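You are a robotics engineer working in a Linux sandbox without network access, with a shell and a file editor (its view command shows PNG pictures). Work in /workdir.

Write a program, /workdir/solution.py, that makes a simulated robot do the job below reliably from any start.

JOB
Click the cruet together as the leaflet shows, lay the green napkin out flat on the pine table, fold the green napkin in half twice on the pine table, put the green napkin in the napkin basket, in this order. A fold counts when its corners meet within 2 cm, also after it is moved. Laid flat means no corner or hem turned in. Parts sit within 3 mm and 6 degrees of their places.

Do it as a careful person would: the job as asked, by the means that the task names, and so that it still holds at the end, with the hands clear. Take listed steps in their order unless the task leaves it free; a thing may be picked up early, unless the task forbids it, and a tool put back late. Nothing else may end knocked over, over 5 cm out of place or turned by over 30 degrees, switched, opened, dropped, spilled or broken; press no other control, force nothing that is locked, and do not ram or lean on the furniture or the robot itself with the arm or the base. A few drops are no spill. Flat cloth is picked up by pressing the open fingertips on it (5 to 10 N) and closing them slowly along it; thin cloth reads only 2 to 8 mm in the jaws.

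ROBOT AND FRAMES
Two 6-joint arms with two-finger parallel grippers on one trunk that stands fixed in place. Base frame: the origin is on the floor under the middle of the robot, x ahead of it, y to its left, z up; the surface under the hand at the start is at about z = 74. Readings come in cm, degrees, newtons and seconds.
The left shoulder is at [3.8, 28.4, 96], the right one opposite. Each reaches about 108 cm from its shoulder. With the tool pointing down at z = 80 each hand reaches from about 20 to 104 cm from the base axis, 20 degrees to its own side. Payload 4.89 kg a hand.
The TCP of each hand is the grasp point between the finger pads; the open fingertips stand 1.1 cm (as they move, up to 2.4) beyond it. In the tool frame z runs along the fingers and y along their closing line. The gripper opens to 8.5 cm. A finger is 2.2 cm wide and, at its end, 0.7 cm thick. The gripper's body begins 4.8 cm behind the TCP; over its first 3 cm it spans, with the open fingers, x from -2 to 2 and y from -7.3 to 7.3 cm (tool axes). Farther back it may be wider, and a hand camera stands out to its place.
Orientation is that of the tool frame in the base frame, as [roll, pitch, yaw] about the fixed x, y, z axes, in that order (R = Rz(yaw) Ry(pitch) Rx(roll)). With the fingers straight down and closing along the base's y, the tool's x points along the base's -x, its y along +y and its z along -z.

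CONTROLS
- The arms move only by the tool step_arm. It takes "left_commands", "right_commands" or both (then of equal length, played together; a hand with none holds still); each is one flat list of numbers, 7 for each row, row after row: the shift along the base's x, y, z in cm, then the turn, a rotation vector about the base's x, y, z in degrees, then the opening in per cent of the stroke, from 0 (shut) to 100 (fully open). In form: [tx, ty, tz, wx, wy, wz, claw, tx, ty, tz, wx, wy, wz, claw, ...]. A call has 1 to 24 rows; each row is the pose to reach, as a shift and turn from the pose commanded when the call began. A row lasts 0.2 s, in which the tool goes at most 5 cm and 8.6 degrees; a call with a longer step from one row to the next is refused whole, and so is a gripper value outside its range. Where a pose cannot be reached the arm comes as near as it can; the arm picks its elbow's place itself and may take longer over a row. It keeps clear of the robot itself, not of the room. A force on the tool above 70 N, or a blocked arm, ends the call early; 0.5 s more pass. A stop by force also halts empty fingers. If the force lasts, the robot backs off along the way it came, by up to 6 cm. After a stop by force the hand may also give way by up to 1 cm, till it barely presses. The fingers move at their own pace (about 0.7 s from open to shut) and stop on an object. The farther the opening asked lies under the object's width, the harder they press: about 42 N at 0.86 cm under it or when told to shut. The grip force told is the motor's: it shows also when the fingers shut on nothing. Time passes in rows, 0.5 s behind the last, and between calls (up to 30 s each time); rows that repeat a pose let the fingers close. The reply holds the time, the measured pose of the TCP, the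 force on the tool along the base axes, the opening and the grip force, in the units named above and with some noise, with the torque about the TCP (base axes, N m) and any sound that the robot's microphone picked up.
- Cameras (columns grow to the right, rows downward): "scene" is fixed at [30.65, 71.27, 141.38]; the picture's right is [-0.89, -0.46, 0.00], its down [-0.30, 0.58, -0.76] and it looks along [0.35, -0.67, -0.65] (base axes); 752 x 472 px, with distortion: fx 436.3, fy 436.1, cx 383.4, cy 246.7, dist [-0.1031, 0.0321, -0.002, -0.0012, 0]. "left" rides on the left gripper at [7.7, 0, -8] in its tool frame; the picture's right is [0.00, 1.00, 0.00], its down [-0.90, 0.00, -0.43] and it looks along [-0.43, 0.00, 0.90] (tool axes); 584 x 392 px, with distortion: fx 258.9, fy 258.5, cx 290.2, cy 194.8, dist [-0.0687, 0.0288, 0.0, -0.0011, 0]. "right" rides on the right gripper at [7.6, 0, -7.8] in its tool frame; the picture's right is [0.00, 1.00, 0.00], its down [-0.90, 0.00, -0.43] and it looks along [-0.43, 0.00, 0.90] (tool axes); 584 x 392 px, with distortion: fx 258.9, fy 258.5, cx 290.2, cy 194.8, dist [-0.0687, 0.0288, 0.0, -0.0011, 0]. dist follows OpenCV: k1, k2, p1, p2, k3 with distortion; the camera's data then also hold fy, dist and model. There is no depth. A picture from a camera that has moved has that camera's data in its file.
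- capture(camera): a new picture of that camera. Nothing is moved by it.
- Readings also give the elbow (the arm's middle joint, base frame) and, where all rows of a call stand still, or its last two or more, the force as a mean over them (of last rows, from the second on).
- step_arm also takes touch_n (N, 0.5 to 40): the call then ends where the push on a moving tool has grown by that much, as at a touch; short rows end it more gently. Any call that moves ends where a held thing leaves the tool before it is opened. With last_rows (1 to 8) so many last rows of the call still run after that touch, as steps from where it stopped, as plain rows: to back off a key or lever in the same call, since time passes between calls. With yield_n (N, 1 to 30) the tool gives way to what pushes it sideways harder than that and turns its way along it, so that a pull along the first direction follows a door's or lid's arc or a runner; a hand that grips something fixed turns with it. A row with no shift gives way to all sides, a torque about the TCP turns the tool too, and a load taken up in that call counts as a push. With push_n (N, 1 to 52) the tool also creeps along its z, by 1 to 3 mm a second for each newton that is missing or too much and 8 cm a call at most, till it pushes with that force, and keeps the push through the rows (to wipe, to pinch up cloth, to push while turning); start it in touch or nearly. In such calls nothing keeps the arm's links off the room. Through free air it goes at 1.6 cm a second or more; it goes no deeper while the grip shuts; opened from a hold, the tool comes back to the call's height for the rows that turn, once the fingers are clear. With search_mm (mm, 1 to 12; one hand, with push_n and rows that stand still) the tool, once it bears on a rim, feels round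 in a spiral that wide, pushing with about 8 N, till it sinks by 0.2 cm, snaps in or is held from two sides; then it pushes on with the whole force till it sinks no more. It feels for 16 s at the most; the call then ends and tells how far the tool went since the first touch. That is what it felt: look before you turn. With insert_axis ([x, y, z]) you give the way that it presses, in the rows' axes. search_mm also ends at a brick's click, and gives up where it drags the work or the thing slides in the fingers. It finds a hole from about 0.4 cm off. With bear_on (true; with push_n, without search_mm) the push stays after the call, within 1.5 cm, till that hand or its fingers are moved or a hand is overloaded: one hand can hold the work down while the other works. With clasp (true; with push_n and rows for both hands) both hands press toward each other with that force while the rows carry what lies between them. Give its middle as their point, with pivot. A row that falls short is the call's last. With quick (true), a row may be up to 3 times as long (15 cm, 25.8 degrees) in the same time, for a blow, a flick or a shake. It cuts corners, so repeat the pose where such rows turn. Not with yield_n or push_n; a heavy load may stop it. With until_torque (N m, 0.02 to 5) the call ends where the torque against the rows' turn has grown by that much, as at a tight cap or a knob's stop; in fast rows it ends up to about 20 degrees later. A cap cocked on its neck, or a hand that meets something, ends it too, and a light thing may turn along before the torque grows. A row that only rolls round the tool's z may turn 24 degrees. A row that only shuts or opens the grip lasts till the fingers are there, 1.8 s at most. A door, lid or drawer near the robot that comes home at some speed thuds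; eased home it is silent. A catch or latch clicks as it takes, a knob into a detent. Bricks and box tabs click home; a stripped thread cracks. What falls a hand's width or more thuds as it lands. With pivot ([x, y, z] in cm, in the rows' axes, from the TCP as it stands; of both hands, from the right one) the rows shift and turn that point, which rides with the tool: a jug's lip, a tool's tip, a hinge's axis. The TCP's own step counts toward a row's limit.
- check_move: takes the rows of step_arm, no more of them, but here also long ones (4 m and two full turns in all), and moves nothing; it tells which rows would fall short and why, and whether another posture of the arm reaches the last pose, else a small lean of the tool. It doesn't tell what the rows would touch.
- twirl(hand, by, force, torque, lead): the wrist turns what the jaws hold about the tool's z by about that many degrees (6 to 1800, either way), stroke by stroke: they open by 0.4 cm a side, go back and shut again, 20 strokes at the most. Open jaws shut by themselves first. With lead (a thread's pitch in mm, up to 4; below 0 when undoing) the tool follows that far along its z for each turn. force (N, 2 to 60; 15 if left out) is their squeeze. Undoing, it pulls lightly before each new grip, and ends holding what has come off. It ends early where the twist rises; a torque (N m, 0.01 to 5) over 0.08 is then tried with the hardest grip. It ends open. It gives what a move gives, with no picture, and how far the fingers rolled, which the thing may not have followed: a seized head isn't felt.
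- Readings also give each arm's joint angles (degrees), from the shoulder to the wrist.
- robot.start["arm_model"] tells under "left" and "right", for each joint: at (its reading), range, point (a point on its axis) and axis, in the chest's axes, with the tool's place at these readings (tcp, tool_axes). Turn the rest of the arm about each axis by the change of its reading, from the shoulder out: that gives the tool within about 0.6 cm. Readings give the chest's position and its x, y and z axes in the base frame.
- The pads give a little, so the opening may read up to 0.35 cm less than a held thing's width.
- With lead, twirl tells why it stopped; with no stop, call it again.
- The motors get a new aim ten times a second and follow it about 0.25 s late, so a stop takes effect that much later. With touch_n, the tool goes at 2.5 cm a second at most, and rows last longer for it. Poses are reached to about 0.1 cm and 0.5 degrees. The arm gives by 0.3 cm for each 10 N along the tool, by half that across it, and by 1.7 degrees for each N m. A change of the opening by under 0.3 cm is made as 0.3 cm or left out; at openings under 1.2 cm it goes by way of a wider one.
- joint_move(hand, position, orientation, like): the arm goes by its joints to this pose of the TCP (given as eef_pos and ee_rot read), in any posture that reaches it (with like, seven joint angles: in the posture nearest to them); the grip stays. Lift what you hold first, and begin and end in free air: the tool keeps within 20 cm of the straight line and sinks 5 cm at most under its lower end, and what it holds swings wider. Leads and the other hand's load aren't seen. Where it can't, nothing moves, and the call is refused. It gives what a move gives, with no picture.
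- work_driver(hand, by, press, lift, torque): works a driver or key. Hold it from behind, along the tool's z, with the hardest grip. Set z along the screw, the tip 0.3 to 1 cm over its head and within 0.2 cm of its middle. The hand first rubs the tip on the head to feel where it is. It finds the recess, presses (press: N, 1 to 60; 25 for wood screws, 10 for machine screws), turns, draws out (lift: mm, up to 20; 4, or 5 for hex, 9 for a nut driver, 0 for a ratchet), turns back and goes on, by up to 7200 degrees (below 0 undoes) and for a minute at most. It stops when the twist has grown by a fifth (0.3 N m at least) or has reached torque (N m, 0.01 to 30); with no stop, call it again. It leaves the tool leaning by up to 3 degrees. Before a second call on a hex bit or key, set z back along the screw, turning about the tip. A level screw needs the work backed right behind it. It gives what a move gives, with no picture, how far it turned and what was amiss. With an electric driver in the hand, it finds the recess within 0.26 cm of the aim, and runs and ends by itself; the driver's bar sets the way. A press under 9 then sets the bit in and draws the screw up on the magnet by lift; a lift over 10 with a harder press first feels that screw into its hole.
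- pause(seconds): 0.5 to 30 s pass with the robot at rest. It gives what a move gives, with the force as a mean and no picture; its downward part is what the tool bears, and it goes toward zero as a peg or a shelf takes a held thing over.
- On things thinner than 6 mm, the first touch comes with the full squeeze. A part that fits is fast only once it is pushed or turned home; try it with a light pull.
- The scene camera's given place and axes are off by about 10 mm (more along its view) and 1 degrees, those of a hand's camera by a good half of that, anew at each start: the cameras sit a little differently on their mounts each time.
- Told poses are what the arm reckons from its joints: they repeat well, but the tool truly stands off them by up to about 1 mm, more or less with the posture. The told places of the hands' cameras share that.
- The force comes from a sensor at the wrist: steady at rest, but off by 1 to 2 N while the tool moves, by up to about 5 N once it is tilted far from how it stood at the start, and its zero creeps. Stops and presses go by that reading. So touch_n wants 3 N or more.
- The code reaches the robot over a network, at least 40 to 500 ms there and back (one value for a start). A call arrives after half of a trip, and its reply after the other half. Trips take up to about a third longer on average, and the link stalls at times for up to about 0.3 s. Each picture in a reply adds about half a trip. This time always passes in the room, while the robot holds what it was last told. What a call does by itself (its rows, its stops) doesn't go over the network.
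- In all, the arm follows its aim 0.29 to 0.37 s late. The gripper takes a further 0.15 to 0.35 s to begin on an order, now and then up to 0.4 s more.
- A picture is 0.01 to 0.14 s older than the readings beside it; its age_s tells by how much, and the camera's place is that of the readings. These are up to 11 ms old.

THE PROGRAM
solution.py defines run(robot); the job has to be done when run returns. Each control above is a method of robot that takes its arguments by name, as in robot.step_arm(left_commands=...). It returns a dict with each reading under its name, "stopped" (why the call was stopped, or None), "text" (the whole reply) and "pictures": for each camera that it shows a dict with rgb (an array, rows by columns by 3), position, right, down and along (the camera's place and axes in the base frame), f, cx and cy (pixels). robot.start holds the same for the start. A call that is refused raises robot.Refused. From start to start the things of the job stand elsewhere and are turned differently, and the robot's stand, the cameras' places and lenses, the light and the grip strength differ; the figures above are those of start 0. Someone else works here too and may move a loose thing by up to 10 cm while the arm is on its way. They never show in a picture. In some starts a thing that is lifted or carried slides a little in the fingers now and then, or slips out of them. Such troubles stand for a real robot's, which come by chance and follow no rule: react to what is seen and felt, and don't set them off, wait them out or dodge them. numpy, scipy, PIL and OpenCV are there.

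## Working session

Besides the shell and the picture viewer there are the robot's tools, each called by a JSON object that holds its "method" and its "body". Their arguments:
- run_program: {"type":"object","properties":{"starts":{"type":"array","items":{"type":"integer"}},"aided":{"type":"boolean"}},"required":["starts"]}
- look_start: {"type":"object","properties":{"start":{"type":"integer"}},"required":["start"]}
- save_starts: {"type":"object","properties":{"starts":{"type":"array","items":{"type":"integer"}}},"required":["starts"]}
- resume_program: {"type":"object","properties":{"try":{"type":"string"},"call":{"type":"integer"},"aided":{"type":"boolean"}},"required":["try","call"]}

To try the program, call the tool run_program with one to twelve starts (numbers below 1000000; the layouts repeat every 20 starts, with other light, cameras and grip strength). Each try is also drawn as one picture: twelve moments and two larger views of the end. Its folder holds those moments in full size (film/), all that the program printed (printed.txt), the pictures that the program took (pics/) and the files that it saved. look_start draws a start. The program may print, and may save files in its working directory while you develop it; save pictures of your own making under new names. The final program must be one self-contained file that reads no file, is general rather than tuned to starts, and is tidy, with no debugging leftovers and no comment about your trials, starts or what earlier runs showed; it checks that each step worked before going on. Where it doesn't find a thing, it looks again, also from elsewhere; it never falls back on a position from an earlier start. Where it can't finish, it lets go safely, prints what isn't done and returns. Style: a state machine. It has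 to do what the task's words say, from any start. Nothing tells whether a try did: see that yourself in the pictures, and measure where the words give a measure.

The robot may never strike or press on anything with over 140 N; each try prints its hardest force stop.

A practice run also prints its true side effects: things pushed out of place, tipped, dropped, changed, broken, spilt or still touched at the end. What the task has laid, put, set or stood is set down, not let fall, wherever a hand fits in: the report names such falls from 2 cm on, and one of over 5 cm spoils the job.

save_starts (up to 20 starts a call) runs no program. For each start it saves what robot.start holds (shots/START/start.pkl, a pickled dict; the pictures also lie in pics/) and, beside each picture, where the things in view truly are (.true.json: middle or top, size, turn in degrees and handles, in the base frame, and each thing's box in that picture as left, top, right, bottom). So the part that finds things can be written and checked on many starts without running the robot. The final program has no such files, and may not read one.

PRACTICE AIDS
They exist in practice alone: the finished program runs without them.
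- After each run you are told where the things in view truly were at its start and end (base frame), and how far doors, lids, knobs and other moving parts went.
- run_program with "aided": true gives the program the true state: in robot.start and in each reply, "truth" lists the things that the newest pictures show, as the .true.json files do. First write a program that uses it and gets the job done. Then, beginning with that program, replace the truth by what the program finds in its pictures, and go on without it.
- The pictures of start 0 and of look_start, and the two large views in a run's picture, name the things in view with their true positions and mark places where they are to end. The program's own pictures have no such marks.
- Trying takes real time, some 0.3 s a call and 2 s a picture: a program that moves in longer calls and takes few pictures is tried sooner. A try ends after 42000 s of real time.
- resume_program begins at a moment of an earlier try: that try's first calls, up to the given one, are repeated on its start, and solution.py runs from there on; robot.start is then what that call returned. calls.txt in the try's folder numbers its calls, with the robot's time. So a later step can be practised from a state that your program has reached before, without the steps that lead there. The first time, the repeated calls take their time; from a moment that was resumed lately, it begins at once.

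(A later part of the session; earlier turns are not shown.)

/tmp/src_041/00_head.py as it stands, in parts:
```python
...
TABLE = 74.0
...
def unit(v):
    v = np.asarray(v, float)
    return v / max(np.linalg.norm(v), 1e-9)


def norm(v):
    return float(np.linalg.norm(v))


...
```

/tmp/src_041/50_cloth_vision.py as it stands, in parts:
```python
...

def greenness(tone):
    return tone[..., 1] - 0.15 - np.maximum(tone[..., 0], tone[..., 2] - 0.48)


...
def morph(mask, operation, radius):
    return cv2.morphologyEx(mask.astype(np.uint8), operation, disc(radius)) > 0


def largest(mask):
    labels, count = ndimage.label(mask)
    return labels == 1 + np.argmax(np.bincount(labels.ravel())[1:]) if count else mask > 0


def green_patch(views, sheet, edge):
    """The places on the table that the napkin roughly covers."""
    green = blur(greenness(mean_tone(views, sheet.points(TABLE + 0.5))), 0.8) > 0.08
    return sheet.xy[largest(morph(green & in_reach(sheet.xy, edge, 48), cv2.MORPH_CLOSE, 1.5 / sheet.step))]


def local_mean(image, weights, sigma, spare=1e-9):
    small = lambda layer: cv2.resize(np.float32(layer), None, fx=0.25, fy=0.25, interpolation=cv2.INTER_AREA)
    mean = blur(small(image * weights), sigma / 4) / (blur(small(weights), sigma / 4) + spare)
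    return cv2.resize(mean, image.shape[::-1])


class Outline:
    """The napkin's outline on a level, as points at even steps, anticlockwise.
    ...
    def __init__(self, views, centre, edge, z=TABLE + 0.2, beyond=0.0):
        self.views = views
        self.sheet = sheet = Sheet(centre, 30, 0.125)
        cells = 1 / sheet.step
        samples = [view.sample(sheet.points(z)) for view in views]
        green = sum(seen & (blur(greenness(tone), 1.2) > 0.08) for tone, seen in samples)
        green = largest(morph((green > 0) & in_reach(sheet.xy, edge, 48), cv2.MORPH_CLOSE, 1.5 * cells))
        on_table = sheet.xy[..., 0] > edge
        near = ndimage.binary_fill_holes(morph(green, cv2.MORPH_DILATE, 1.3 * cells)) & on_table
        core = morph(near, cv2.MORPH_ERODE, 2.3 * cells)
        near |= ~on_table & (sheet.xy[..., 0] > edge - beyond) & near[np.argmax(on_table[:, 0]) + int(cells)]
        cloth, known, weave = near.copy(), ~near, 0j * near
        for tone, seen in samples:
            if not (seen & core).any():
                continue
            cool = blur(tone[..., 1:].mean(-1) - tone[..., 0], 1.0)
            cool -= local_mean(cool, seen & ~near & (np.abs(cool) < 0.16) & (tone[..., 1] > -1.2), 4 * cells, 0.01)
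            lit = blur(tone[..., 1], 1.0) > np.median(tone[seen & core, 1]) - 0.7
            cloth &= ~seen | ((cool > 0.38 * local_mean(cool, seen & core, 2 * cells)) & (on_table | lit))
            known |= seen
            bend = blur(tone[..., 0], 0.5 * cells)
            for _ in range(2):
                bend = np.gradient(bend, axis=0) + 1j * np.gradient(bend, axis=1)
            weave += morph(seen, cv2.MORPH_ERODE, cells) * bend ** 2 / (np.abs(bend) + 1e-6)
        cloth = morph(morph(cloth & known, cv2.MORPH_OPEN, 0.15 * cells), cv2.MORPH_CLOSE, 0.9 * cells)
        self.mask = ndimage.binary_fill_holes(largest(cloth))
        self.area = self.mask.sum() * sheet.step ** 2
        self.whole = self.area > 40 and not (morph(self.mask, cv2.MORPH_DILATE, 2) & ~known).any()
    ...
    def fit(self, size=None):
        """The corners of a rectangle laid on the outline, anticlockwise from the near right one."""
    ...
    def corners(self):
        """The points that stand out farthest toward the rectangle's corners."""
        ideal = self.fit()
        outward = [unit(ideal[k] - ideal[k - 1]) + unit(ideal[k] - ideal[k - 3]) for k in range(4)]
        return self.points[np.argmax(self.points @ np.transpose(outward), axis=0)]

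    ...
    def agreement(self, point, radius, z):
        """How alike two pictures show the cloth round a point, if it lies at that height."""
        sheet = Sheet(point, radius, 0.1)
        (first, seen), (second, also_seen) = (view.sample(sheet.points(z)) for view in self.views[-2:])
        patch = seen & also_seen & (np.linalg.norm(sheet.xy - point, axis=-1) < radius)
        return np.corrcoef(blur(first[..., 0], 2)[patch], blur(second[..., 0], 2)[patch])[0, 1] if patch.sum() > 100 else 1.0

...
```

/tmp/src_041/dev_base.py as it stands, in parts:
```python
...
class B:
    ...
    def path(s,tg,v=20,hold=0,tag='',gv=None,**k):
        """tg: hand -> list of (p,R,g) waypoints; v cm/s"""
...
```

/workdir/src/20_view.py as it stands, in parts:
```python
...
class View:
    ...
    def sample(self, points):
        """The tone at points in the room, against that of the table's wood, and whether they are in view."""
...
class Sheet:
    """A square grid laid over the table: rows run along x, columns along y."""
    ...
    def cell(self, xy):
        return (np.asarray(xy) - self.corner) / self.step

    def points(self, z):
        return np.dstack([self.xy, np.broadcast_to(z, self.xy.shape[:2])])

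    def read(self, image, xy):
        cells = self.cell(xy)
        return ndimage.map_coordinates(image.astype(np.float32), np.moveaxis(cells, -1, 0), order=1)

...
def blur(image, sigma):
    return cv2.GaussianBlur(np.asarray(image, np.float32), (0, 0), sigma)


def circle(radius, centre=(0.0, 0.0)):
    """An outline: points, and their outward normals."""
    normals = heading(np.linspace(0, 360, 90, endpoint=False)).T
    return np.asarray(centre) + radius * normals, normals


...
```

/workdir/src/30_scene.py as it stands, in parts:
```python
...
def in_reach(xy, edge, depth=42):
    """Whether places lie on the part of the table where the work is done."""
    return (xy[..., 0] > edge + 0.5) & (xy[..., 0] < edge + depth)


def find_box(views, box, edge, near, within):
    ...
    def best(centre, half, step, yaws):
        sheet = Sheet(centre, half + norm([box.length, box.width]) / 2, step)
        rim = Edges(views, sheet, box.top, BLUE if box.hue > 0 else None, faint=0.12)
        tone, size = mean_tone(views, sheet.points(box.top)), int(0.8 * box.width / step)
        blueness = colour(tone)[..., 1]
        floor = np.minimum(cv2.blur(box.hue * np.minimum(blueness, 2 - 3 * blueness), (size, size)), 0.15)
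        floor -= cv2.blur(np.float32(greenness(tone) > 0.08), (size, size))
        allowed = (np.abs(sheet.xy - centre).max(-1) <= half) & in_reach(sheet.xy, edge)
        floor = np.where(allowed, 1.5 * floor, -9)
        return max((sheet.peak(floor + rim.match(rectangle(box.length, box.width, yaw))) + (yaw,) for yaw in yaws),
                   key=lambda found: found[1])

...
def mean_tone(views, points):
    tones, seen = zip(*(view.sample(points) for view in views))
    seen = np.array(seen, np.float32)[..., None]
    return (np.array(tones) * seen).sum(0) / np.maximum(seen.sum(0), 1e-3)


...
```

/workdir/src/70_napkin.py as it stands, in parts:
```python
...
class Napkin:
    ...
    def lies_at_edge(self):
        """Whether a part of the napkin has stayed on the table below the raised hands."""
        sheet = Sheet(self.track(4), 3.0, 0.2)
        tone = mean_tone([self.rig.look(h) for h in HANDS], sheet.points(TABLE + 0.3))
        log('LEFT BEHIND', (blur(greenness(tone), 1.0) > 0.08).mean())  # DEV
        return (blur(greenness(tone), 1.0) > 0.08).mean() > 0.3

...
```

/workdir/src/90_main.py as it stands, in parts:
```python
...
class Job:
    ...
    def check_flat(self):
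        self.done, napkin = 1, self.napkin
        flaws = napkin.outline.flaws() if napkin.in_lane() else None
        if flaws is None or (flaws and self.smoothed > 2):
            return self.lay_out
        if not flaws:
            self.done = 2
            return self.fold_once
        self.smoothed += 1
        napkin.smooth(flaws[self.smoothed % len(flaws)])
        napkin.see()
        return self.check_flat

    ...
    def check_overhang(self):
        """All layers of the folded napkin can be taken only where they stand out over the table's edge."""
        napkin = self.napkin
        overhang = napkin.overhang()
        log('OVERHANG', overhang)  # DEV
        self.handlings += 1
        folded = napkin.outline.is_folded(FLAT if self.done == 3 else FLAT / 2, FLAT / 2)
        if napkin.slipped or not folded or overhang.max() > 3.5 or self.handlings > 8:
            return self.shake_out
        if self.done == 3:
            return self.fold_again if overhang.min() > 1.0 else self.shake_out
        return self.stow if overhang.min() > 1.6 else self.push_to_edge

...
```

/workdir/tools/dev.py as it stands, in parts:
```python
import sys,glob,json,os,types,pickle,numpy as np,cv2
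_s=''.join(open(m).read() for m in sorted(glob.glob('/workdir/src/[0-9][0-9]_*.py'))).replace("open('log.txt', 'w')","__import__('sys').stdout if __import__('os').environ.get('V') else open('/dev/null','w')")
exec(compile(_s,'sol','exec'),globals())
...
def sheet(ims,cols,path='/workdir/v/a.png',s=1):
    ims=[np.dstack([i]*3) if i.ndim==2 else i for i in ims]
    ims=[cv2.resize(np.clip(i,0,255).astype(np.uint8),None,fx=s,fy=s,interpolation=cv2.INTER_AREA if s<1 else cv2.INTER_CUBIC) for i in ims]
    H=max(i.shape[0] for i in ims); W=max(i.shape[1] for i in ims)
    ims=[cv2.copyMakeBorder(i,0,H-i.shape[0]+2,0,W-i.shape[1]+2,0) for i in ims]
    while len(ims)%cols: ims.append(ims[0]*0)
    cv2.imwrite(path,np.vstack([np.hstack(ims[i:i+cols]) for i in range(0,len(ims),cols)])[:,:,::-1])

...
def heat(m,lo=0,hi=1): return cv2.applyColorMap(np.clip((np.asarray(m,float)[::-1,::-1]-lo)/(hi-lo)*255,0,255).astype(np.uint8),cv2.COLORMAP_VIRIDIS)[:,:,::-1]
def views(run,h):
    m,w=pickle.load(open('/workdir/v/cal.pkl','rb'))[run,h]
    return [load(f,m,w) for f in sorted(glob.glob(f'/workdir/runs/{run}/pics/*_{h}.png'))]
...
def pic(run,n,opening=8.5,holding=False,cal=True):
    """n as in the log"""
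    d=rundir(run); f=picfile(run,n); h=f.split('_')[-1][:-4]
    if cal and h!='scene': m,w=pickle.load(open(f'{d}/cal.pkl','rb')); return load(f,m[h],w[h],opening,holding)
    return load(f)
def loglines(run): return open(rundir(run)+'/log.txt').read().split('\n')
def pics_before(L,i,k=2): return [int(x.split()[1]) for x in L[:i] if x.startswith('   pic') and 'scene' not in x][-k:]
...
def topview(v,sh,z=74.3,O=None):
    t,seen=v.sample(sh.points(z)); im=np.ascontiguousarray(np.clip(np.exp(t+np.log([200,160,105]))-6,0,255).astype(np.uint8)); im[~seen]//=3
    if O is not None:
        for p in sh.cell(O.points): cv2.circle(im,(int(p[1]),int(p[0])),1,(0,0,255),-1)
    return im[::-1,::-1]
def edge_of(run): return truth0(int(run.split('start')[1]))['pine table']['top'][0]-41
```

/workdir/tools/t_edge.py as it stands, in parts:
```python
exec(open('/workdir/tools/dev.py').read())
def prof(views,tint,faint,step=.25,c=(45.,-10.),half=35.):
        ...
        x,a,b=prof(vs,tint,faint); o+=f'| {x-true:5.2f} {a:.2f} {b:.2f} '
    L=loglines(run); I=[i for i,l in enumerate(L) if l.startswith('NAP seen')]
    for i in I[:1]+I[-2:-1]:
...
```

```bash
cd /workdir && cp -r src /tmp/src_042 && cat > tools/cs.py <<'E'
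# cases of (views, truth) from aided runs with the whole job
exec(open('/workdir/tools/dev.py').read())
import ast
def cases(run):
    L=loglines(run); out=[]; edge=edge_of(run); state=None
    for i,l in enumerate(L):
        if l.startswith('STATE'): state=l.split()[1]
        if l.startswith('NAP seen'):
            c=np.array(ast.literal_eval(l[l.index('[['):l.index(']]')+2])); lane=np.array(ast.literal_eval(l.split('lane')[1].strip()))
            op=float(l.split('open')[1].split()[0])
            ns=pics_before(L,i)
            if out and out[-1]['ns']==ns: continue
            if out and np.abs(out[-1]['c']-(c+[*lane,74])).max()<0.25 and out[-1]['state']==state=='lay_out': continue
            out.append(dict(run=run,ns=ns,c=c+[*lane,74],open=op,edge=edge,state=state,top=float(l.split('top')[1].split()[0])))
    return out
def outline(c,**k):
    vs=[pic(c['run'],n) for n in c['ns']]
    folded=c['state'] in('fold_once','fold_again','push_to_edge')
    z,b=(TABLE+.4,5.) if folded else (TABLE+1,0) if c['state']=='stow' else (TABLE+.2,0)
    patch=green_patch(vs,Sheet((c['edge']+20,-5),50,.4),c['edge'])
    return Outline(vs,patch.mean(0),c['edge'],z,b)
R42=[f'042_start{i}' for i in (60,64,67,76,78)]
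E
cat > /tmp/a.py <<'E'
exec(open('/workdir/tools/cs.py').read())
c=[c for c in cases('042_start78') if c['ns']==[332,333]][0]
ims=[]
for n,z,op in ((332,74.4,8.5),(333,74.4,8.5),(442,74.2,5.2),(443,74.2,5.2)):
    v=pic('042_start78',n,op); sh=Sheet((c['edge']+(8 if n<400 else 20),c['c'][0,1]+(7 if n<400 else 10)),22,.125)
    t,seen=v.sample(sh.points(z))
    ims+=[topview(v,sh,z),heat(blur(greenness(t),1.2)*seen,-.3,.4),heat(blur(t[...,1:].mean(-1)-t[...,0],1)*seen,-.2,.8)]
sheet(ims,3)
E
python3 /tmp/a.py
```

```text
(no output)
```

View /workdir/v/a.png

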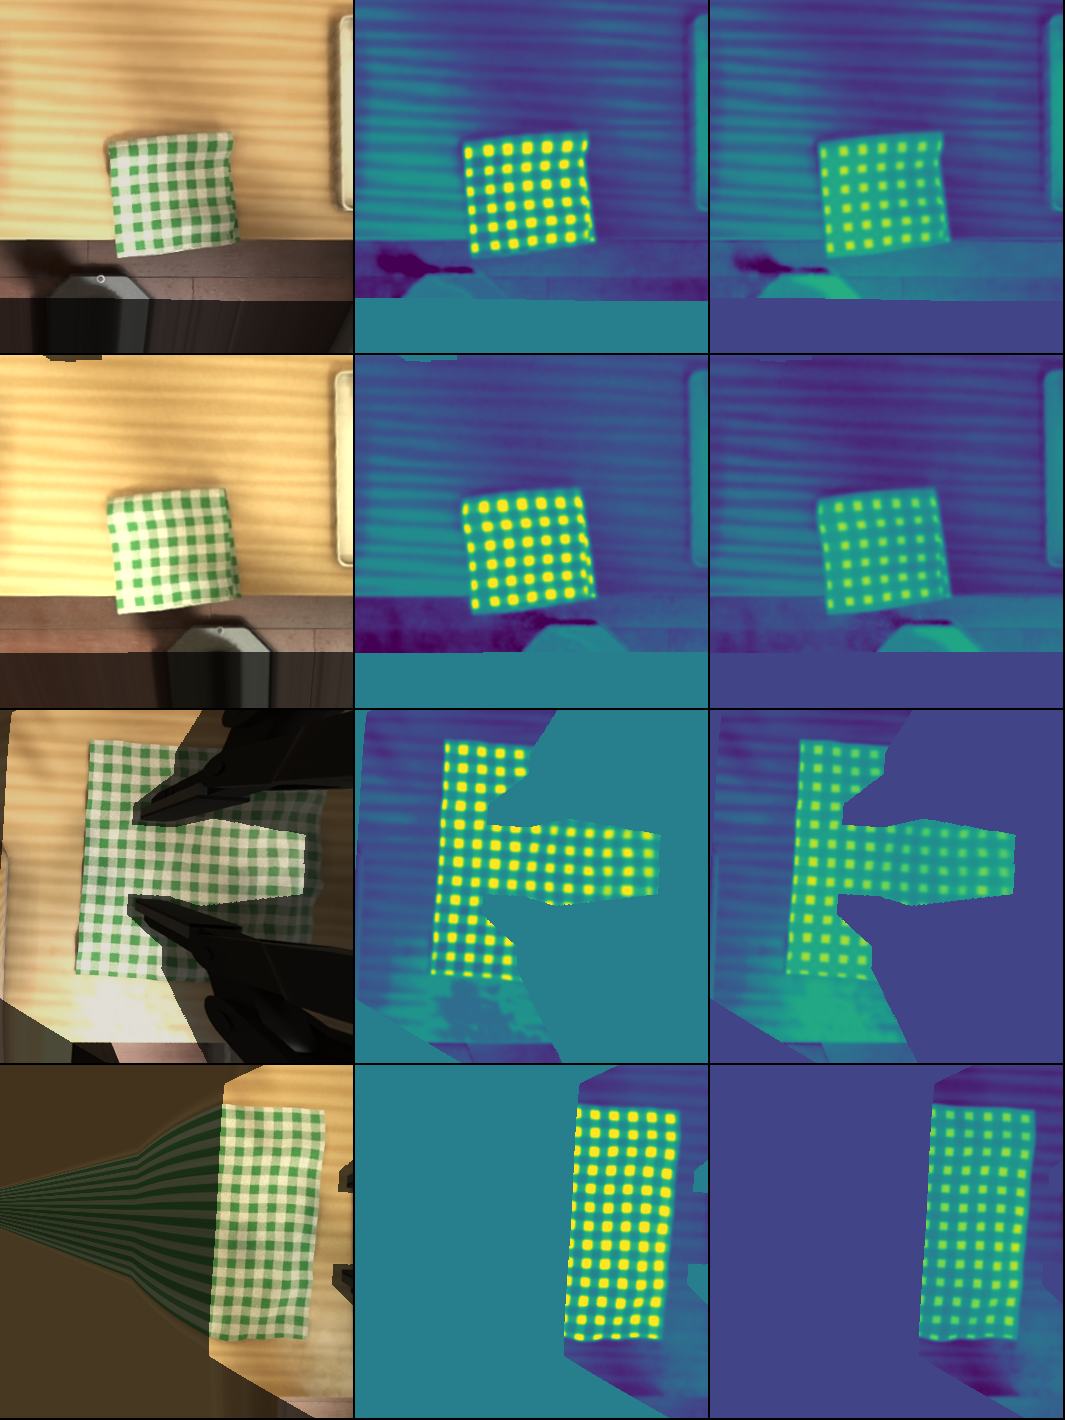

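```bash
cd /workdir && python3 - <<'E'
import re
p='src/50_cloth_vision.py'; s=open(p).read()
old=s[s.index("        green = sum(seen & (blur(greenness(tone), 1.2) > 0.08)"):s.index("            known |= seen")]
new='''        green = sum(seen & (blur(greenness(tone), 1.2) > 0.16) for tone, seen in samples)
        green = largest(morph((green > 0) & in_reach(sheet.xy, edge, 48), cv2.MORPH_CLOSE, 1.5 * cells))
        on_table = sheet.xy[..., 0] > edge
        near = ndimage.binary_fill_holes(morph(green, cv2.MORPH_DILATE, 1.3 * cells)) & on_table
        core = morph(near, cv2.MORPH_ERODE, 2.3 * cells)
        near |= ~on_table & (sheet.xy[..., 0] > edge - beyond) & near[np.argmax(on_table[:, 0]) + int(cells)]
        cloth, known, weave = near.copy(), ~near, 0j * near
        for tone, seen in samples:
            if not (seen & core).any():
                continue
            # Glare pales the wood as much as the white checks are, so a place is judged against the table round it.
            cool = blur(tone[..., 1:].mean(-1) - tone[..., 0], 1.0)
            cool -= local_mean(cool, seen & on_table & ~near, cells, 0.002)
            pale = cool > np.maximum(0.38 * local_mean(cool, seen & core, 2 * cells), 0.13)
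            lit = blur(tone[..., 1], 1.0) > np.median(tone[seen & core, 1]) - 0.7
            cloth &= ~seen | ((pale | (blur(greenness(tone), 1.0) > 0.14)) & (on_table | lit))
'''
s=s.replace(old,new); open(p,'w').write(s)
E
cat > /tmp/a.py <<'E'
exec(open('/workdir/tools/cs.py').read())
New=Outline
g={}; exec(''.join(open(m).read() for m in sorted(glob.glob('/tmp/src_042/[0-9][0-9]_*.py'))).replace("open('log.txt', 'w')","open('/dev/null','w')"),g)
Old=g['Outline']
def both(c):
    global Outline
    Outline=Old; a=outline(c); Outline=New; b=outline(c); return a,b
ims=[]
for run in R42:
    for c in cases(run):
        a,b=both(c)
        d=cKDTree(a.points).query(b.points)[0].max(); d2=cKDTree(b.points).query(a.points)[0].max()
        print(run,c['ns'],c['state'],c['open'],round(a.area/900,3),round(b.area/900,3),round(d,2),round(d2,2),a.whole,b.whole)
        if max(d,d2)>0.7:
            sh=Sheet(b.points.mean(0),20,.125); im=np.ascontiguousarray(topview(b.views[0],sh,74.3)[::-1,::-1])
            for o,col in((a,(255,0,0)),(b,(0,0,255))):
                for p in sh.cell(o.points): cv2.circle(im,(int(p[1]),int(p[0])),0,col,-1)
            ims.append(im[::-1,::-1])
sheet(ims[:16],4)
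E
time python3 /tmp/a.py
```

```text
042_start60 [199, 200] begin_napkin 0.38 0.352 0.351 0.25 0.25 True True
042_start60 [221, 222] lay_out 0.58 0.555 0.557 0.17 0.17 True True
042_start60 [243, 244] lay_out 0.97 0.94 0.941 0.13 0.13 True True
042_start60 [253, 254] check_flat 0.97 0.938 0.939 0.16 0.17 True True
042_start60 [263, 264] check_flat 0.97 0.94 0.941 0.13 0.13 True True
042_start60 [273, 274] check_flat 0.97 0.94 0.941 0.18 0.18 True True
042_start60 [295, 296] lay_out 1.0 0.954 0.955 0.16 0.16 True True
042_start60 [316, 317] fold_once 0.51 0.473 0.474 0.13 0.13 True True
042_start60 [342, 343] fold_again 0.28 0.246 0.247 0.14 0.13 True True
042_start60 [350, 351] push_to_edge 0.28 0.242 0.244 0.15 0.16 True True
042_start60 [358, 359] push_to_edge 0.26 0.237 0.239 0.18 0.17 True True
042_start60 [387, 388] stow 0.27 0.245 0.252 0.2 0.19 True True
042_start64 [214, 215] begin_napkin 0.38 0.352 0.35 0.17 0.16 True True
042_start64 [245, 246] lay_out 0.74 0.703 0.702 0.14 0.14 True True
042_start64 [267, 268] lay_out 0.81 0.768 0.768 0.16 0.16 True True
042_start64 [289, 290] lay_out 0.98 0.932 0.932 0.11 0.11 True True
042_start64 [299, 300] check_flat 0.98 0.936 0.935 0.16 0.16 True True
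042_start64 [309, 310] check_flat 0.92 0.879 0.879 0.15 0.16 True True
042_start64 [331, 332] lay_out 0.99 0.939 0.939 0.15 0.15 True True
042_start64 [364, 365] fold_once 0.55 0.498 0.496 0.14 0.14 True True
042_start64 [367, 368] fold_once 0.55 0.485 0.483 0.14 0.14 False False
042_start64 [389, 390] lay_out 0.53 0.502 0.502 0.09 0.09 True True
042_start64 [420, 421] lay_out 0.47 0.456 0.455 0.17 0.17 True True
042_start64 [435, 436] shake_out 0.21 0.195 0.194 0.08 0.08 True True
042_start64 [453, 454] shake_out 0.27 0.242 0.241 0.13 0.13 True True
042_start64 [475, 476] lay_out 0.53 0.506 0.504 0.17 0.17 True True
042_start67 [202, 203] begin_napkin 0.38 0.376 0.344 2.55 4.2 True True
042_start67 [227, 228] lay_out 0.72 0.68 0.67 1.91 1.16 True True
042_start67 [255, 256] lay_out 0.88 0.839 0.838 0.17 0.17 True True
042_start67 [280, 281] lay_out 0.99 0.954 0.952 0.3 0.35 True True
042_start67 [300, 301] fold_once 0.51 0.467 0.463 0.85 0.83 True True
042_start67 [326, 327] fold_again 0.27 0.246 0.244 0.14 0.14 True True
042_start67 [334, 335] push_to_edge 0.27 0.241 0.24 0.22 0.22 True True
042_start67 [342, 343] push_to_edge 0.27 0.239 0.234 1.18 1.11 True True
042_start67 [371, 372] stow 0.28 0.242 0.253 0.3 0.3 True True
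042_start76 [199, 200] begin_napkin 0.38 0.382 0.351 3.29 4.47 True True
042_start76 [224, 225] lay_out 0.62 0.575 0.573 0.17 0.17 True True
042_start76 [246, 247] lay_out 0.97 0.926 0.924 0.18 0.18 True True
042_start76 [268, 269] lay_out 0.97 0.933 0.931 0.13 0.13 True True
042_start76 [278, 279] check_flat 0.97 0.93 0.929 0.14 0.14 True True
042_start76 [288, 289] check_flat 0.56 0.54 0.54 0.13 0.14 True True
042_start76 [319, 320] lay_out 0.76 0.735 0.734 0.15 0.16 True True
042_start78 [214, 215] begin_napkin 0.33 0.335 0.342 1.19 0.99 True True
042_start78 [229, 230] shake_out 0.41 0.385 0.386 0.16 0.17 True True
042_start78 [251, 252] lay_out 0.99 0.937 0.93 1.05 0.99 True True
042_start78 [264, 265] check_flat 0.99 0.927 0.925 0.32 0.32 False False
042_start78 [277, 278] check_flat 0.99 0.944 0.925 1.59 1.73 False False
042_start78 [298, 299] fold_once 0.51 0.479 0.477 0.36 0.37 True True
042_start78 [324, 325] fold_again 0.27 0.247 0.248 0.24 0.24 True True
042_start78 [332, 333] push_to_edge 0.27 0.249 0.244 1.33 1.58 True True
042_start78 [347, 348] shake_out 0.3 0.263 0.265 0.16 0.16 True True
042_start78 [372, 373] lay_out 0.41 0.386 0.387 0.15 0.15 True True
042_start78 [394, 395] lay_out 0.55 0.523 0.525 0.13 0.13 True True
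042_start78 [416, 417] lay_out 0.71 0.665 0.665 0.16 0.15 True True
042_start78 [438, 439] lay_out 1.0 0.948 0.945 0.3 0.3 True True
042_start78 [459, 460] fold_once 0.51 0.479 0.48 0.25 0.25 True True
042_start78 [485, 486] fold_again 0.27 0.238 0.239 0.22 0.22 True True
042_start78 [493, 494] push_to_edge 0.26 0.234 0.235 0.21 0.18 True True
042_start78 [501, 502] push_to_edge 0.27 0.231 0.232 0.18 0.18 True True
042_start78 [530, 531] stow 0.26 0.236 0.242 0.26 0.26 True True
real	0m16.944s
user	0m16.555s
sys	0m0.858s
```

View /workdir/v/a.png

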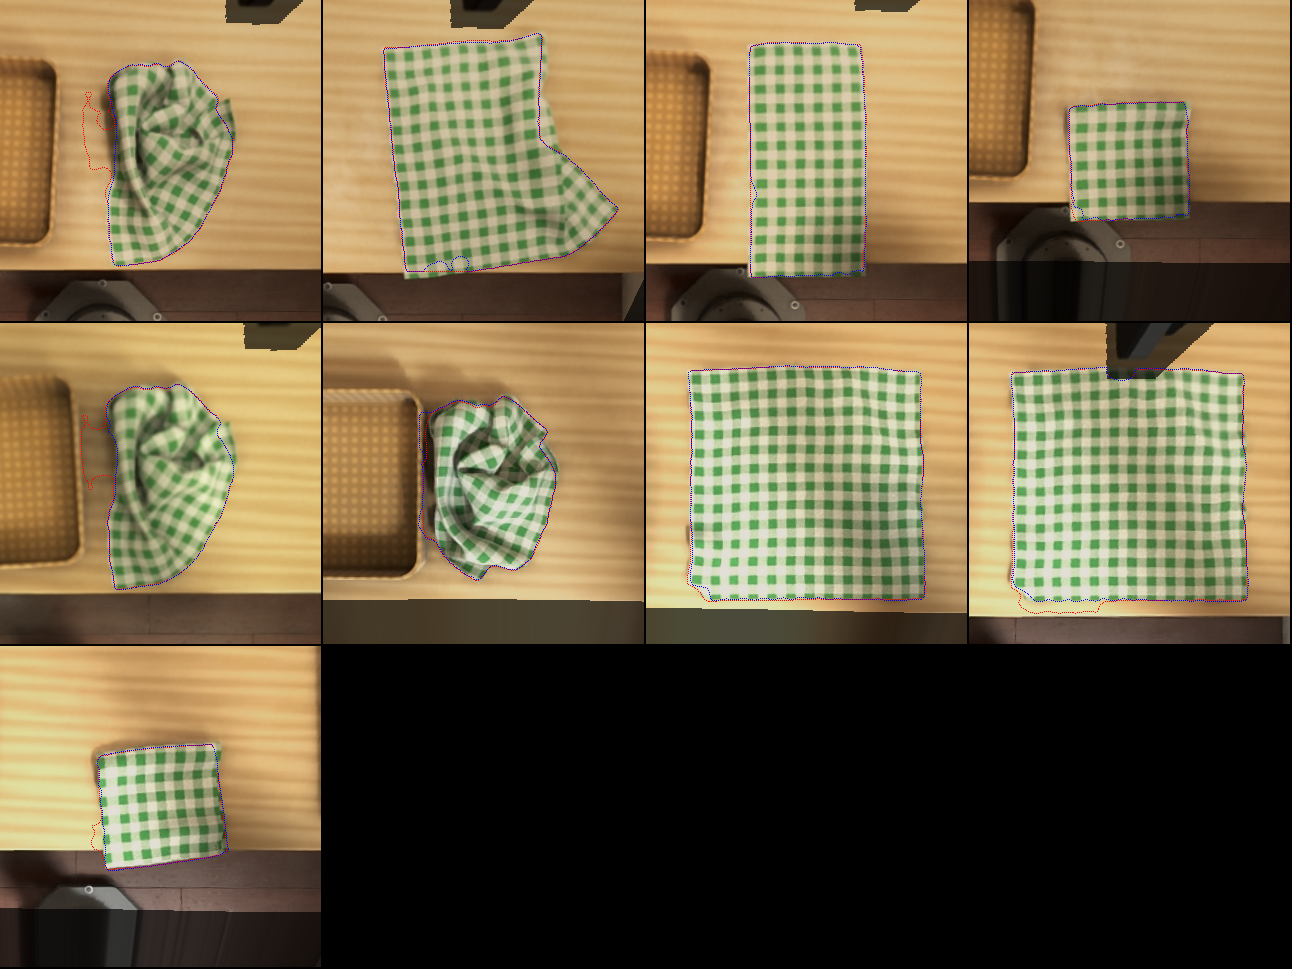

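```bash
cd /workdir && python3 - <<'E'
p='src/50_cloth_vision.py'; s=open(p).read()
old=s[s.index("            cool -= local_mean(cool, seen & on_table"):s.index("            known |= seen")]
new='''            wood, woven = local_mean(cool, seen & on_table & ~near, cells, 0.002), local_mean(cool, seen & core, 2 * cells)
            pale = cool - wood > np.maximum(0.38 * (woven - wood), 0.27 * woven)
            checks = morph(seen & (blur(greenness(tone), 1.0) > 0.16), cv2.MORPH_CLOSE, 1.5 * cells)
            lit = blur(tone[..., 1], 1.0) > np.median(tone[seen & core, 1]) - 0.7
            cloth &= ~seen | ((pale | checks) & (on_table | lit))
'''
s=s.replace(old,new); open(p,'w').write(s)
E
sed -i 's/        print(run,c/        if max(d,d2)>0.4: print(run,c/; s/if max(d,d2)>0.7:/if max(d,d2)>0.45:/' /tmp/a.py; python3 /tmp/a.py
```

```text
042_start67 [202, 203] begin_napkin 0.38 0.376 0.367 2.12 1.68 True True
042_start76 [199, 200] begin_napkin 0.38 0.382 0.394 1.3 1.76 True True
042_start78 [214, 215] begin_napkin 0.33 0.335 0.339 0.78 0.67 True True
042_start78 [251, 252] lay_out 0.99 0.937 0.932 0.57 0.59 True True
042_start78 [277, 278] check_flat 0.99 0.944 0.926 1.54 1.61 False False
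042_start78 [332, 333] push_to_edge 0.27 0.249 0.244 1.42 1.62 True True
```

View /workdir/v/a.png

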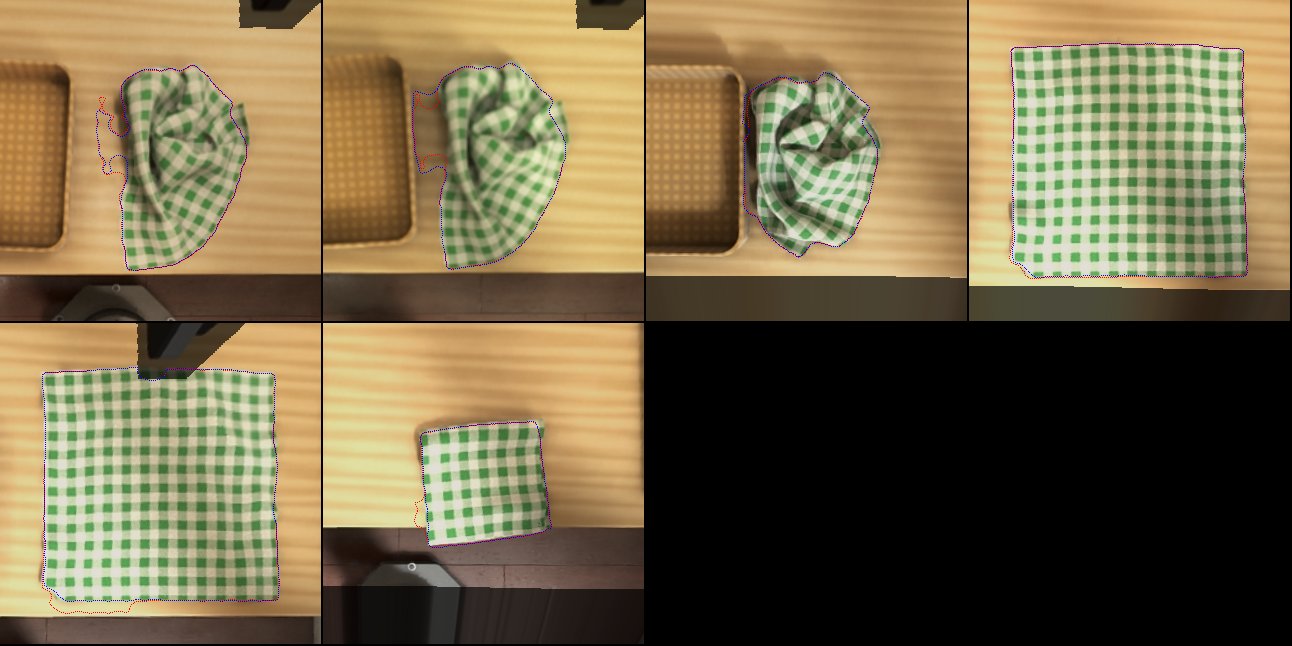

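```bash
cd /workdir && python3 - <<'E'
p='src/50_cloth_vision.py'; s=open(p).read()
old=s[s.index("        green = sum(seen & (blur(greenness(tone), 1.2) > 0.16)"):s.index("            known |= seen")]
new='''        checks = [morph(seen & (blur(greenness(tone), 1.0) > 0.16), cv2.MORPH_CLOSE, 1.5 * cells) for tone, seen in samples]
        green = largest(np.any(checks, axis=0) & in_reach(sheet.xy, edge, 48))
        on_table = sheet.xy[..., 0] > edge
        near = ndimage.binary_fill_holes(morph(green, cv2.MORPH_DILATE, 1.3 * cells)) & on_table
        core = morph(near, cv2.MORPH_ERODE, 2.3 * cells)
        near |= ~on_table & (sheet.xy[..., 0] > edge - beyond) & near[np.argmax(on_table[:, 0]) + int(cells)]
        cloth, known, weave = near.copy(), ~near, 0j * near
        for (tone, seen), checked in zip(samples, checks):
            if not (seen & core).any():
                continue
            # Glare pales the wood as much as the white checks are, so a place is judged against the table round it.
            cool = blur(tone[..., 1:].mean(-1) - tone[..., 0], 1.0)
            wood, woven = local_mean(cool, seen & on_table & ~near, cells, 0.002), local_mean(cool, seen & core, 2 * cells)
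            pale = cool - wood > np.maximum(0.38 * (woven - wood), 0.27 * woven)
            pale &= morph(checked | ~seen, cv2.MORPH_DILATE, 1.3 * cells)
            lit = blur(tone[..., 1], 1.0) > np.median(tone[seen & core, 1]) - 0.7
            cloth &= ~seen | ((pale | checked) & (on_table | lit))
'''
s=s.replace(old,new); open(p,'w').write(s)
E
python3 /tmp/a.py
```

```text
042_start60 [199, 200] begin_napkin 0.38 0.352 0.35 0.61 0.61 True True
042_start64 [267, 268] lay_out 0.81 0.768 0.767 0.41 0.41 True True
042_start67 [202, 203] begin_napkin 0.38 0.376 0.345 2.53 4.45 True True
042_start67 [280, 281] lay_out 0.99 0.954 0.952 0.46 0.52 True True
042_start76 [199, 200] begin_napkin 0.38 0.382 0.348 3.19 4.38 True True
042_start78 [214, 215] begin_napkin 0.33 0.335 0.318 1.62 1.62 True True
042_start78 [229, 230] shake_out 0.41 0.385 0.384 0.51 0.49 True True
042_start78 [251, 252] lay_out 0.99 0.937 0.932 0.57 0.59 True True
042_start78 [277, 278] check_flat 0.99 0.944 0.926 1.54 1.59 False False
042_start78 [332, 333] push_to_edge 0.27 0.249 0.244 1.36 1.62 True True
```

View /workdir/v/a.png

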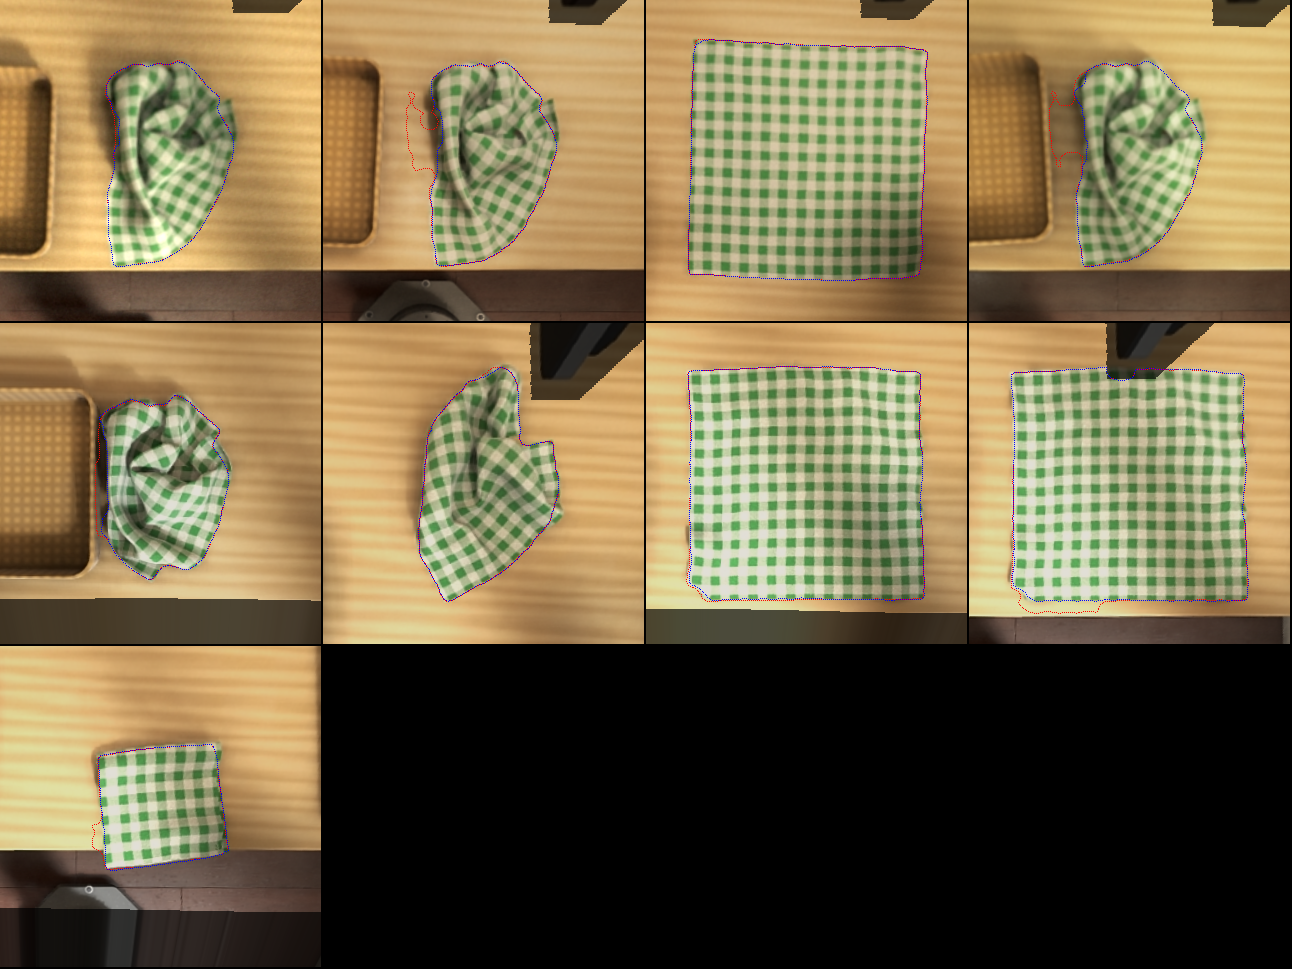

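```bash
cd /workdir && python3 - <<'E'
p='src/50_cloth_vision.py'; s=open(p).read()
s=s.replace('''def greenness(tone):
    return tone[..., 1] - 0.15 - np.maximum(tone[..., 0], tone[..., 2] - 0.48)
''','''def is_green(tone, sigma=1.0):
    return blur(tone[..., 1] - np.maximum(tone[..., 0], tone[..., 2] - 0.48), sigma) > 0.31
''')
s=s.replace("green = blur(greenness(mean_tone(views, sheet.points(TABLE + 0.5))), 0.8) > 0.08","green = is_green(mean_tone(views, sheet.points(TABLE + 0.5)), 0.6)")
s=s.replace("seen & (blur(greenness(tone), 1.0) > 0.16)","seen & is_green(tone)")
open(p,'w').write(s)
p='src/30_scene.py'; s=open(p).read()
s=s.replace("floor -= cv2.blur(np.float32(greenness(tone) > 0.08), (size, size))","floor -= 1.5 * cv2.blur(np.float32(is_green(tone, 0.5)), (size, size))")
open(p,'w').write(s)
p='src/70_napkin.py'; s=open(p).read()
s=s.replace("(blur(greenness(tone), 1.0) > 0.08).mean() > 0.3","is_green(tone).mean() > 0.15").replace("(blur(greenness(tone), 1.0) > 0.08).mean()","is_green(tone).mean()")
open(p,'w').write(s)
E
grep -n greenness src/[0-9]*.py; ls runs/02[1-3]*/cal.pkl | wc -l; cat > /tmp/a.py <<'E'
exec(open('/workdir/tools/cs.py').read())
def metrics(o):
    ideal=o.fit(); P=o.points
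    out=[]
    cham=[];dent=[]
    for k in range(4):
        a,b=ideal[k],ideal[k-1]; u=unit(b-a); w=unit(ideal[k-3]-a)
        loc=np.column_stack([(P-a)@u,(P-a)@w])
        l1=loc[(loc[:,0]>3)&(loc[:,0]<7)&(np.abs(loc[:,1])<2.8)]; l2=loc[(loc[:,1]>3)&(loc[:,1]<7)&(np.abs(loc[:,0])<2.8)]
        if len(l1)<3 or len(l2)<3: cham.append(9); dent.append(9); continue
        o1,o2=np.median(l1[:,1]),np.median(l2[:,0])
        cham.append(((loc[:,0]-o2)+(loc[:,1]-o1)).min()/2**.5)
        side=loc[(loc[:,0]>2)&(loc[:,0]<norm(b-a)-2)&(loc[:,1]<8)]
        dent.append(side[:,1].max())
    return np.array(cham),np.array(dent)
res=[]
for run in R42+[os.path.basename(d) for d in sorted(glob.glob('/workdir/runs/023_*'))]:
    try: cs=cases(run)
    except Exception as e: print(run,e); continue
    last=None
    for c in cs:
        if c['open']<0.93: continue
        if last is not None and np.abs(last-c['c']).max()<0.15: continue
        last=c['c']
        o=outline(c); ch,de=metrics(o); t=c['c']
        sides=np.linalg.norm(t-np.roll(t,1,0),axis=1)
        pts=o.corners(); mid=pts.mean(0)
        level = max(TABLE + np.arange(-0.3, 0.8, 0.1), key=lambda z: o.agreement(mid, 6, z))
        ly=np.array([o.agreement(p + 1.3 * unit(mid - p), 1.3, level + 0.05) for p in pts])
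        print(run[:3]+run[9:],c['ns'][0],c['open'],'top',c['top'],'z',round(t[:,2].max()-74,1),'true',np.sort(sides).round(1)[:2],'| area',round(o.area/900,3),'ext',round(o.extent.min(),1),'cham',ch.max().round(2),'dent',de.max().round(2),'ly',ly.min().round(2),o.whole)
E
python3 /tmp/a.py
```

```text
36
04260 243 0.97 top 0.9 z 0.1 true [26.7 27.9] | area 0.94 ext 29.0 cham 1.49 dent 0.47 ly 0.9 True
04260 295 1.0 top 0.6 z 0.1 true [28.7 29.2] | area 0.955 ext 29.1 cham 0.59 dent 0.28 ly 0.93 True
04264 289 0.98 top 1.4 z 0.1 true [25.4 28. ] | area 0.931 ext 28.8 cham 0.85 dent 0.73 ly 0.8 True
04264 299 0.98 top 1.4 z 0.1 true [25.6 28. ] | area 0.934 ext 28.9 cham 0.82 dent 0.71 ly 0.79 True
04264 331 0.99 top 0.9 z 0.1 true [28.4 28.6] | area 0.938 ext 28.9 cham 0.78 dent 0.66 ly 0.85 True
04267 280 0.99 top 0.7 z 0.4 true [28.3 29.1] | area 0.953 ext 29.1 cham 0.74 dent 0.43 ly 0.96 True
04276 246 0.97 top 1.5 z 1.2 true [22.4 26.6] | area 0.926 ext 28.9 cham 1.88 dent 4.28 ly 0.83 True
04276 268 0.97 top 1.8 z 0.2 true [26.9 27.4] | area 0.932 ext 28.9 cham 0.74 dent 4.88 ly 0.13 True
04278 251 0.99 top 0.9 z 0.1 true [26.9 28. ] | area 0.932 ext 28.9 cham 1.39 dent 0.52 ly 0.97 True
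04278 264 0.99 top 0.9 z 0.1 true [27.1 28. ] | area 0.926 ext 28.7 cham 1.22 dent 1.18 ly 0.91 False
04278 438 1.0 top 0.9 z 0.3 true [29. 29.] | area 0.945 ext 29.0 cham 0.35 dent 0.43 ly 0.94 True
02340 151 0.99 top 1.0 z 0.1 true [28.2 28.5] | area 0.943 ext 29.0 cham 0.61 dent 0.47 ly 0.95 True
02340 160 0.99 top 1.1 z 0.1 true [28.6 28.9] | area 0.942 ext 28.7 cham 0.63 dent 0.41 ly 0.94 True
02340 219 0.95 top 1.7 z 0.1 true [27.3 28. ] | area 0.901 ext 28.1 cham 1.08 dent 1.39 ly 0.95 True
02343 109 0.99 top 0.6 z 0.3 true [28.6 28.8] | area 0.947 ext 29.0 cham 0.53 dent 0.25 ly 0.99 True
02344 99 0.94 top 1.9 z 0.1 true [26.4 28.5] | area 0.894 ext 27.9 cham 0.64 dent 1.08 ly 0.57 True
02345 130 0.99 top 2.6 z 2.6 true [27.9 28. ] | area 0.945 ext 29.0 cham 2.05 dent 1.16 ly 0.92 True
02345 139 0.99 top 2.0 z 2.0 true [29.  29.1] | area 0.953 ext 29.1 cham 0.58 dent 0.38 ly 0.77 True
02345 174 0.98 top 1.6 z 1.6 true [27.3 27.3] | area 0.932 ext 28.9 cham 1.76 dent 1.74 ly 0.98 True
02345 189 1.0 top 1.6 z 1.6 true [27.  27.7] | area 0.946 ext 29.0 cham 1.92 dent 1.02 ly 0.98 True
02347 121 1.0 top 1.0 z 0.7 true [28.8 29.2] | area 0.961 ext 29.3 cham 0.5 dent 0.29 ly 0.97 True
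02347 146 0.97 top 1.8 z 0.6 true [27.5 28.8] | area 0.909 ext 28.5 cham 0.55 dent 2.08 ly 0.92 True
02347 155 0.98 top 1.7 z 0.4 true [28.6 29.1] | area 0.937 ext 28.9 cham 0.43 dent 1.8 ly 0.85 True
02347 191 0.97 top 1.8 z 0.5 true [26.8 28.6] | area 0.915 ext 28.3 cham 0.54 dent 0.92 ly 0.89 True
02347 259 0.98 top 1.5 z 1.0 true [27.3 28. ] | area 0.929 ext 28.7 cham 0.6 dent 0.67 ly 0.75 True
02348 133 0.96 top 2.1 z 2.1 true [26.6 26.7] | area 0.921 ext 28.7 cham 1.19 dent 0.95 ly 0.47 True
02348 154 0.98 top 1.9 z 1.9 true [26.4 27.6] | area 0.94 ext 28.9 cham 1.29 dent 0.54 ly 0.67 True
02348 193 0.95 top 1.7 z 0.5 true [26.  27.3] | area 0.908 ext 28.5 cham 0.87 dent 1.66 ly 0.96 True
02349 133 0.95 top 1.6 z 0.1 true [27.8 28.3] | area 0.923 ext 28.4 cham 0.82 dent 0.58 ly 0.95 True
02349 147 0.98 top 0.8 z 0.1 true [28.7 28.8] | area 0.941 ext 28.8 cham 0.74 dent 0.55 ly 0.98 True
02349 187 0.97 top 1.2 z 0.1 true [26.6 29.2] | area 0.923 ext 28.7 cham 0.62 dent 0.8 ly 0.98 True
02349 244 0.97 top 1.1 z 0.1 true [27.9 28.7] | area 0.941 ext 28.8 cham 0.65 dent 0.84 ly 0.98 True
02354 112 0.98 top 1.0 z 0.2 true [28.3 28.4] | area 0.937 ext 28.9 cham 0.46 dent 0.62 ly 0.96 True
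02354 121 0.99 top 0.8 z 0.1 true [28.6 29.1] | area 0.945 ext 28.8 cham 0.49 dent 0.39 ly 0.95 True
02354 217 0.98 top 1.3 z 0.9 true [27.9 28.5] | area 0.94 ext 29.1 cham 1.44 dent 1.08 ly 0.82 True
02355 237 0.93 top 2.0 z 0.8 true [22.6 25.5] | area 0.895 ext 28.0 cham 1.7 dent 2.83 ly -0.5 True
02356 269 0.95 top 1.7 z 1.7 true [26.5 27.3] | area 0.912 ext 28.4 cham 1.56 dent 1.63 ly 0.7 True
02358 117 0.95 top 1.6 z 0.3 true [22.1 27.2] | area 0.9 ext 28.3 cham 1.17 dent 2.86 ly 0.72 True
02358 138 0.99 top 0.6 z 0.1 true [29.2 29.2] | area 0.962 ext 29.2 cham 0.56 dent 0.26 ly 0.95 True
02358 166 0.94 top 2.1 z 0.1 true [25.8 28.9] | area 0.893 ext 28.1 cham 0.54 dent 1.79 ly 0.96 True
02359 104 0.97 top 1.1 z 0.1 true [27.9 28.8] | area 0.935 ext 28.7 cham 0.39 dent 0.36 ly 0.63 True
02359 132 0.93 top 1.6 z 0.1 true [26.4 28.4] | area 0.88 ext 27.9 cham 0.5 dent 1.17 ly 0.98 True
02359 152 0.97 top 1.9 z 0.1 true [25.8 26.2] | area 0.931 ext 28.7 cham 2.07 dent 1.4 ly 0.79 True
02359 189 0.94 top 2.1 z 0.1 true [26.  28.4] | area 0.913 ext 28.1 cham 1.39 dent 1.63 ly 0.05 True
02359 224 0.98 top 1.2 z 0.1 true [27.  27.7] | area 0.937 ext 29.1 cham 1.59 dent 1.61 ly 0.83 True
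02359 272 0.97 top 1.4 z 0.7 true [26.6 26.6] | area 0.921 ext 28.7 cham 1.31 dent 0.72 ly 0.93 True
```

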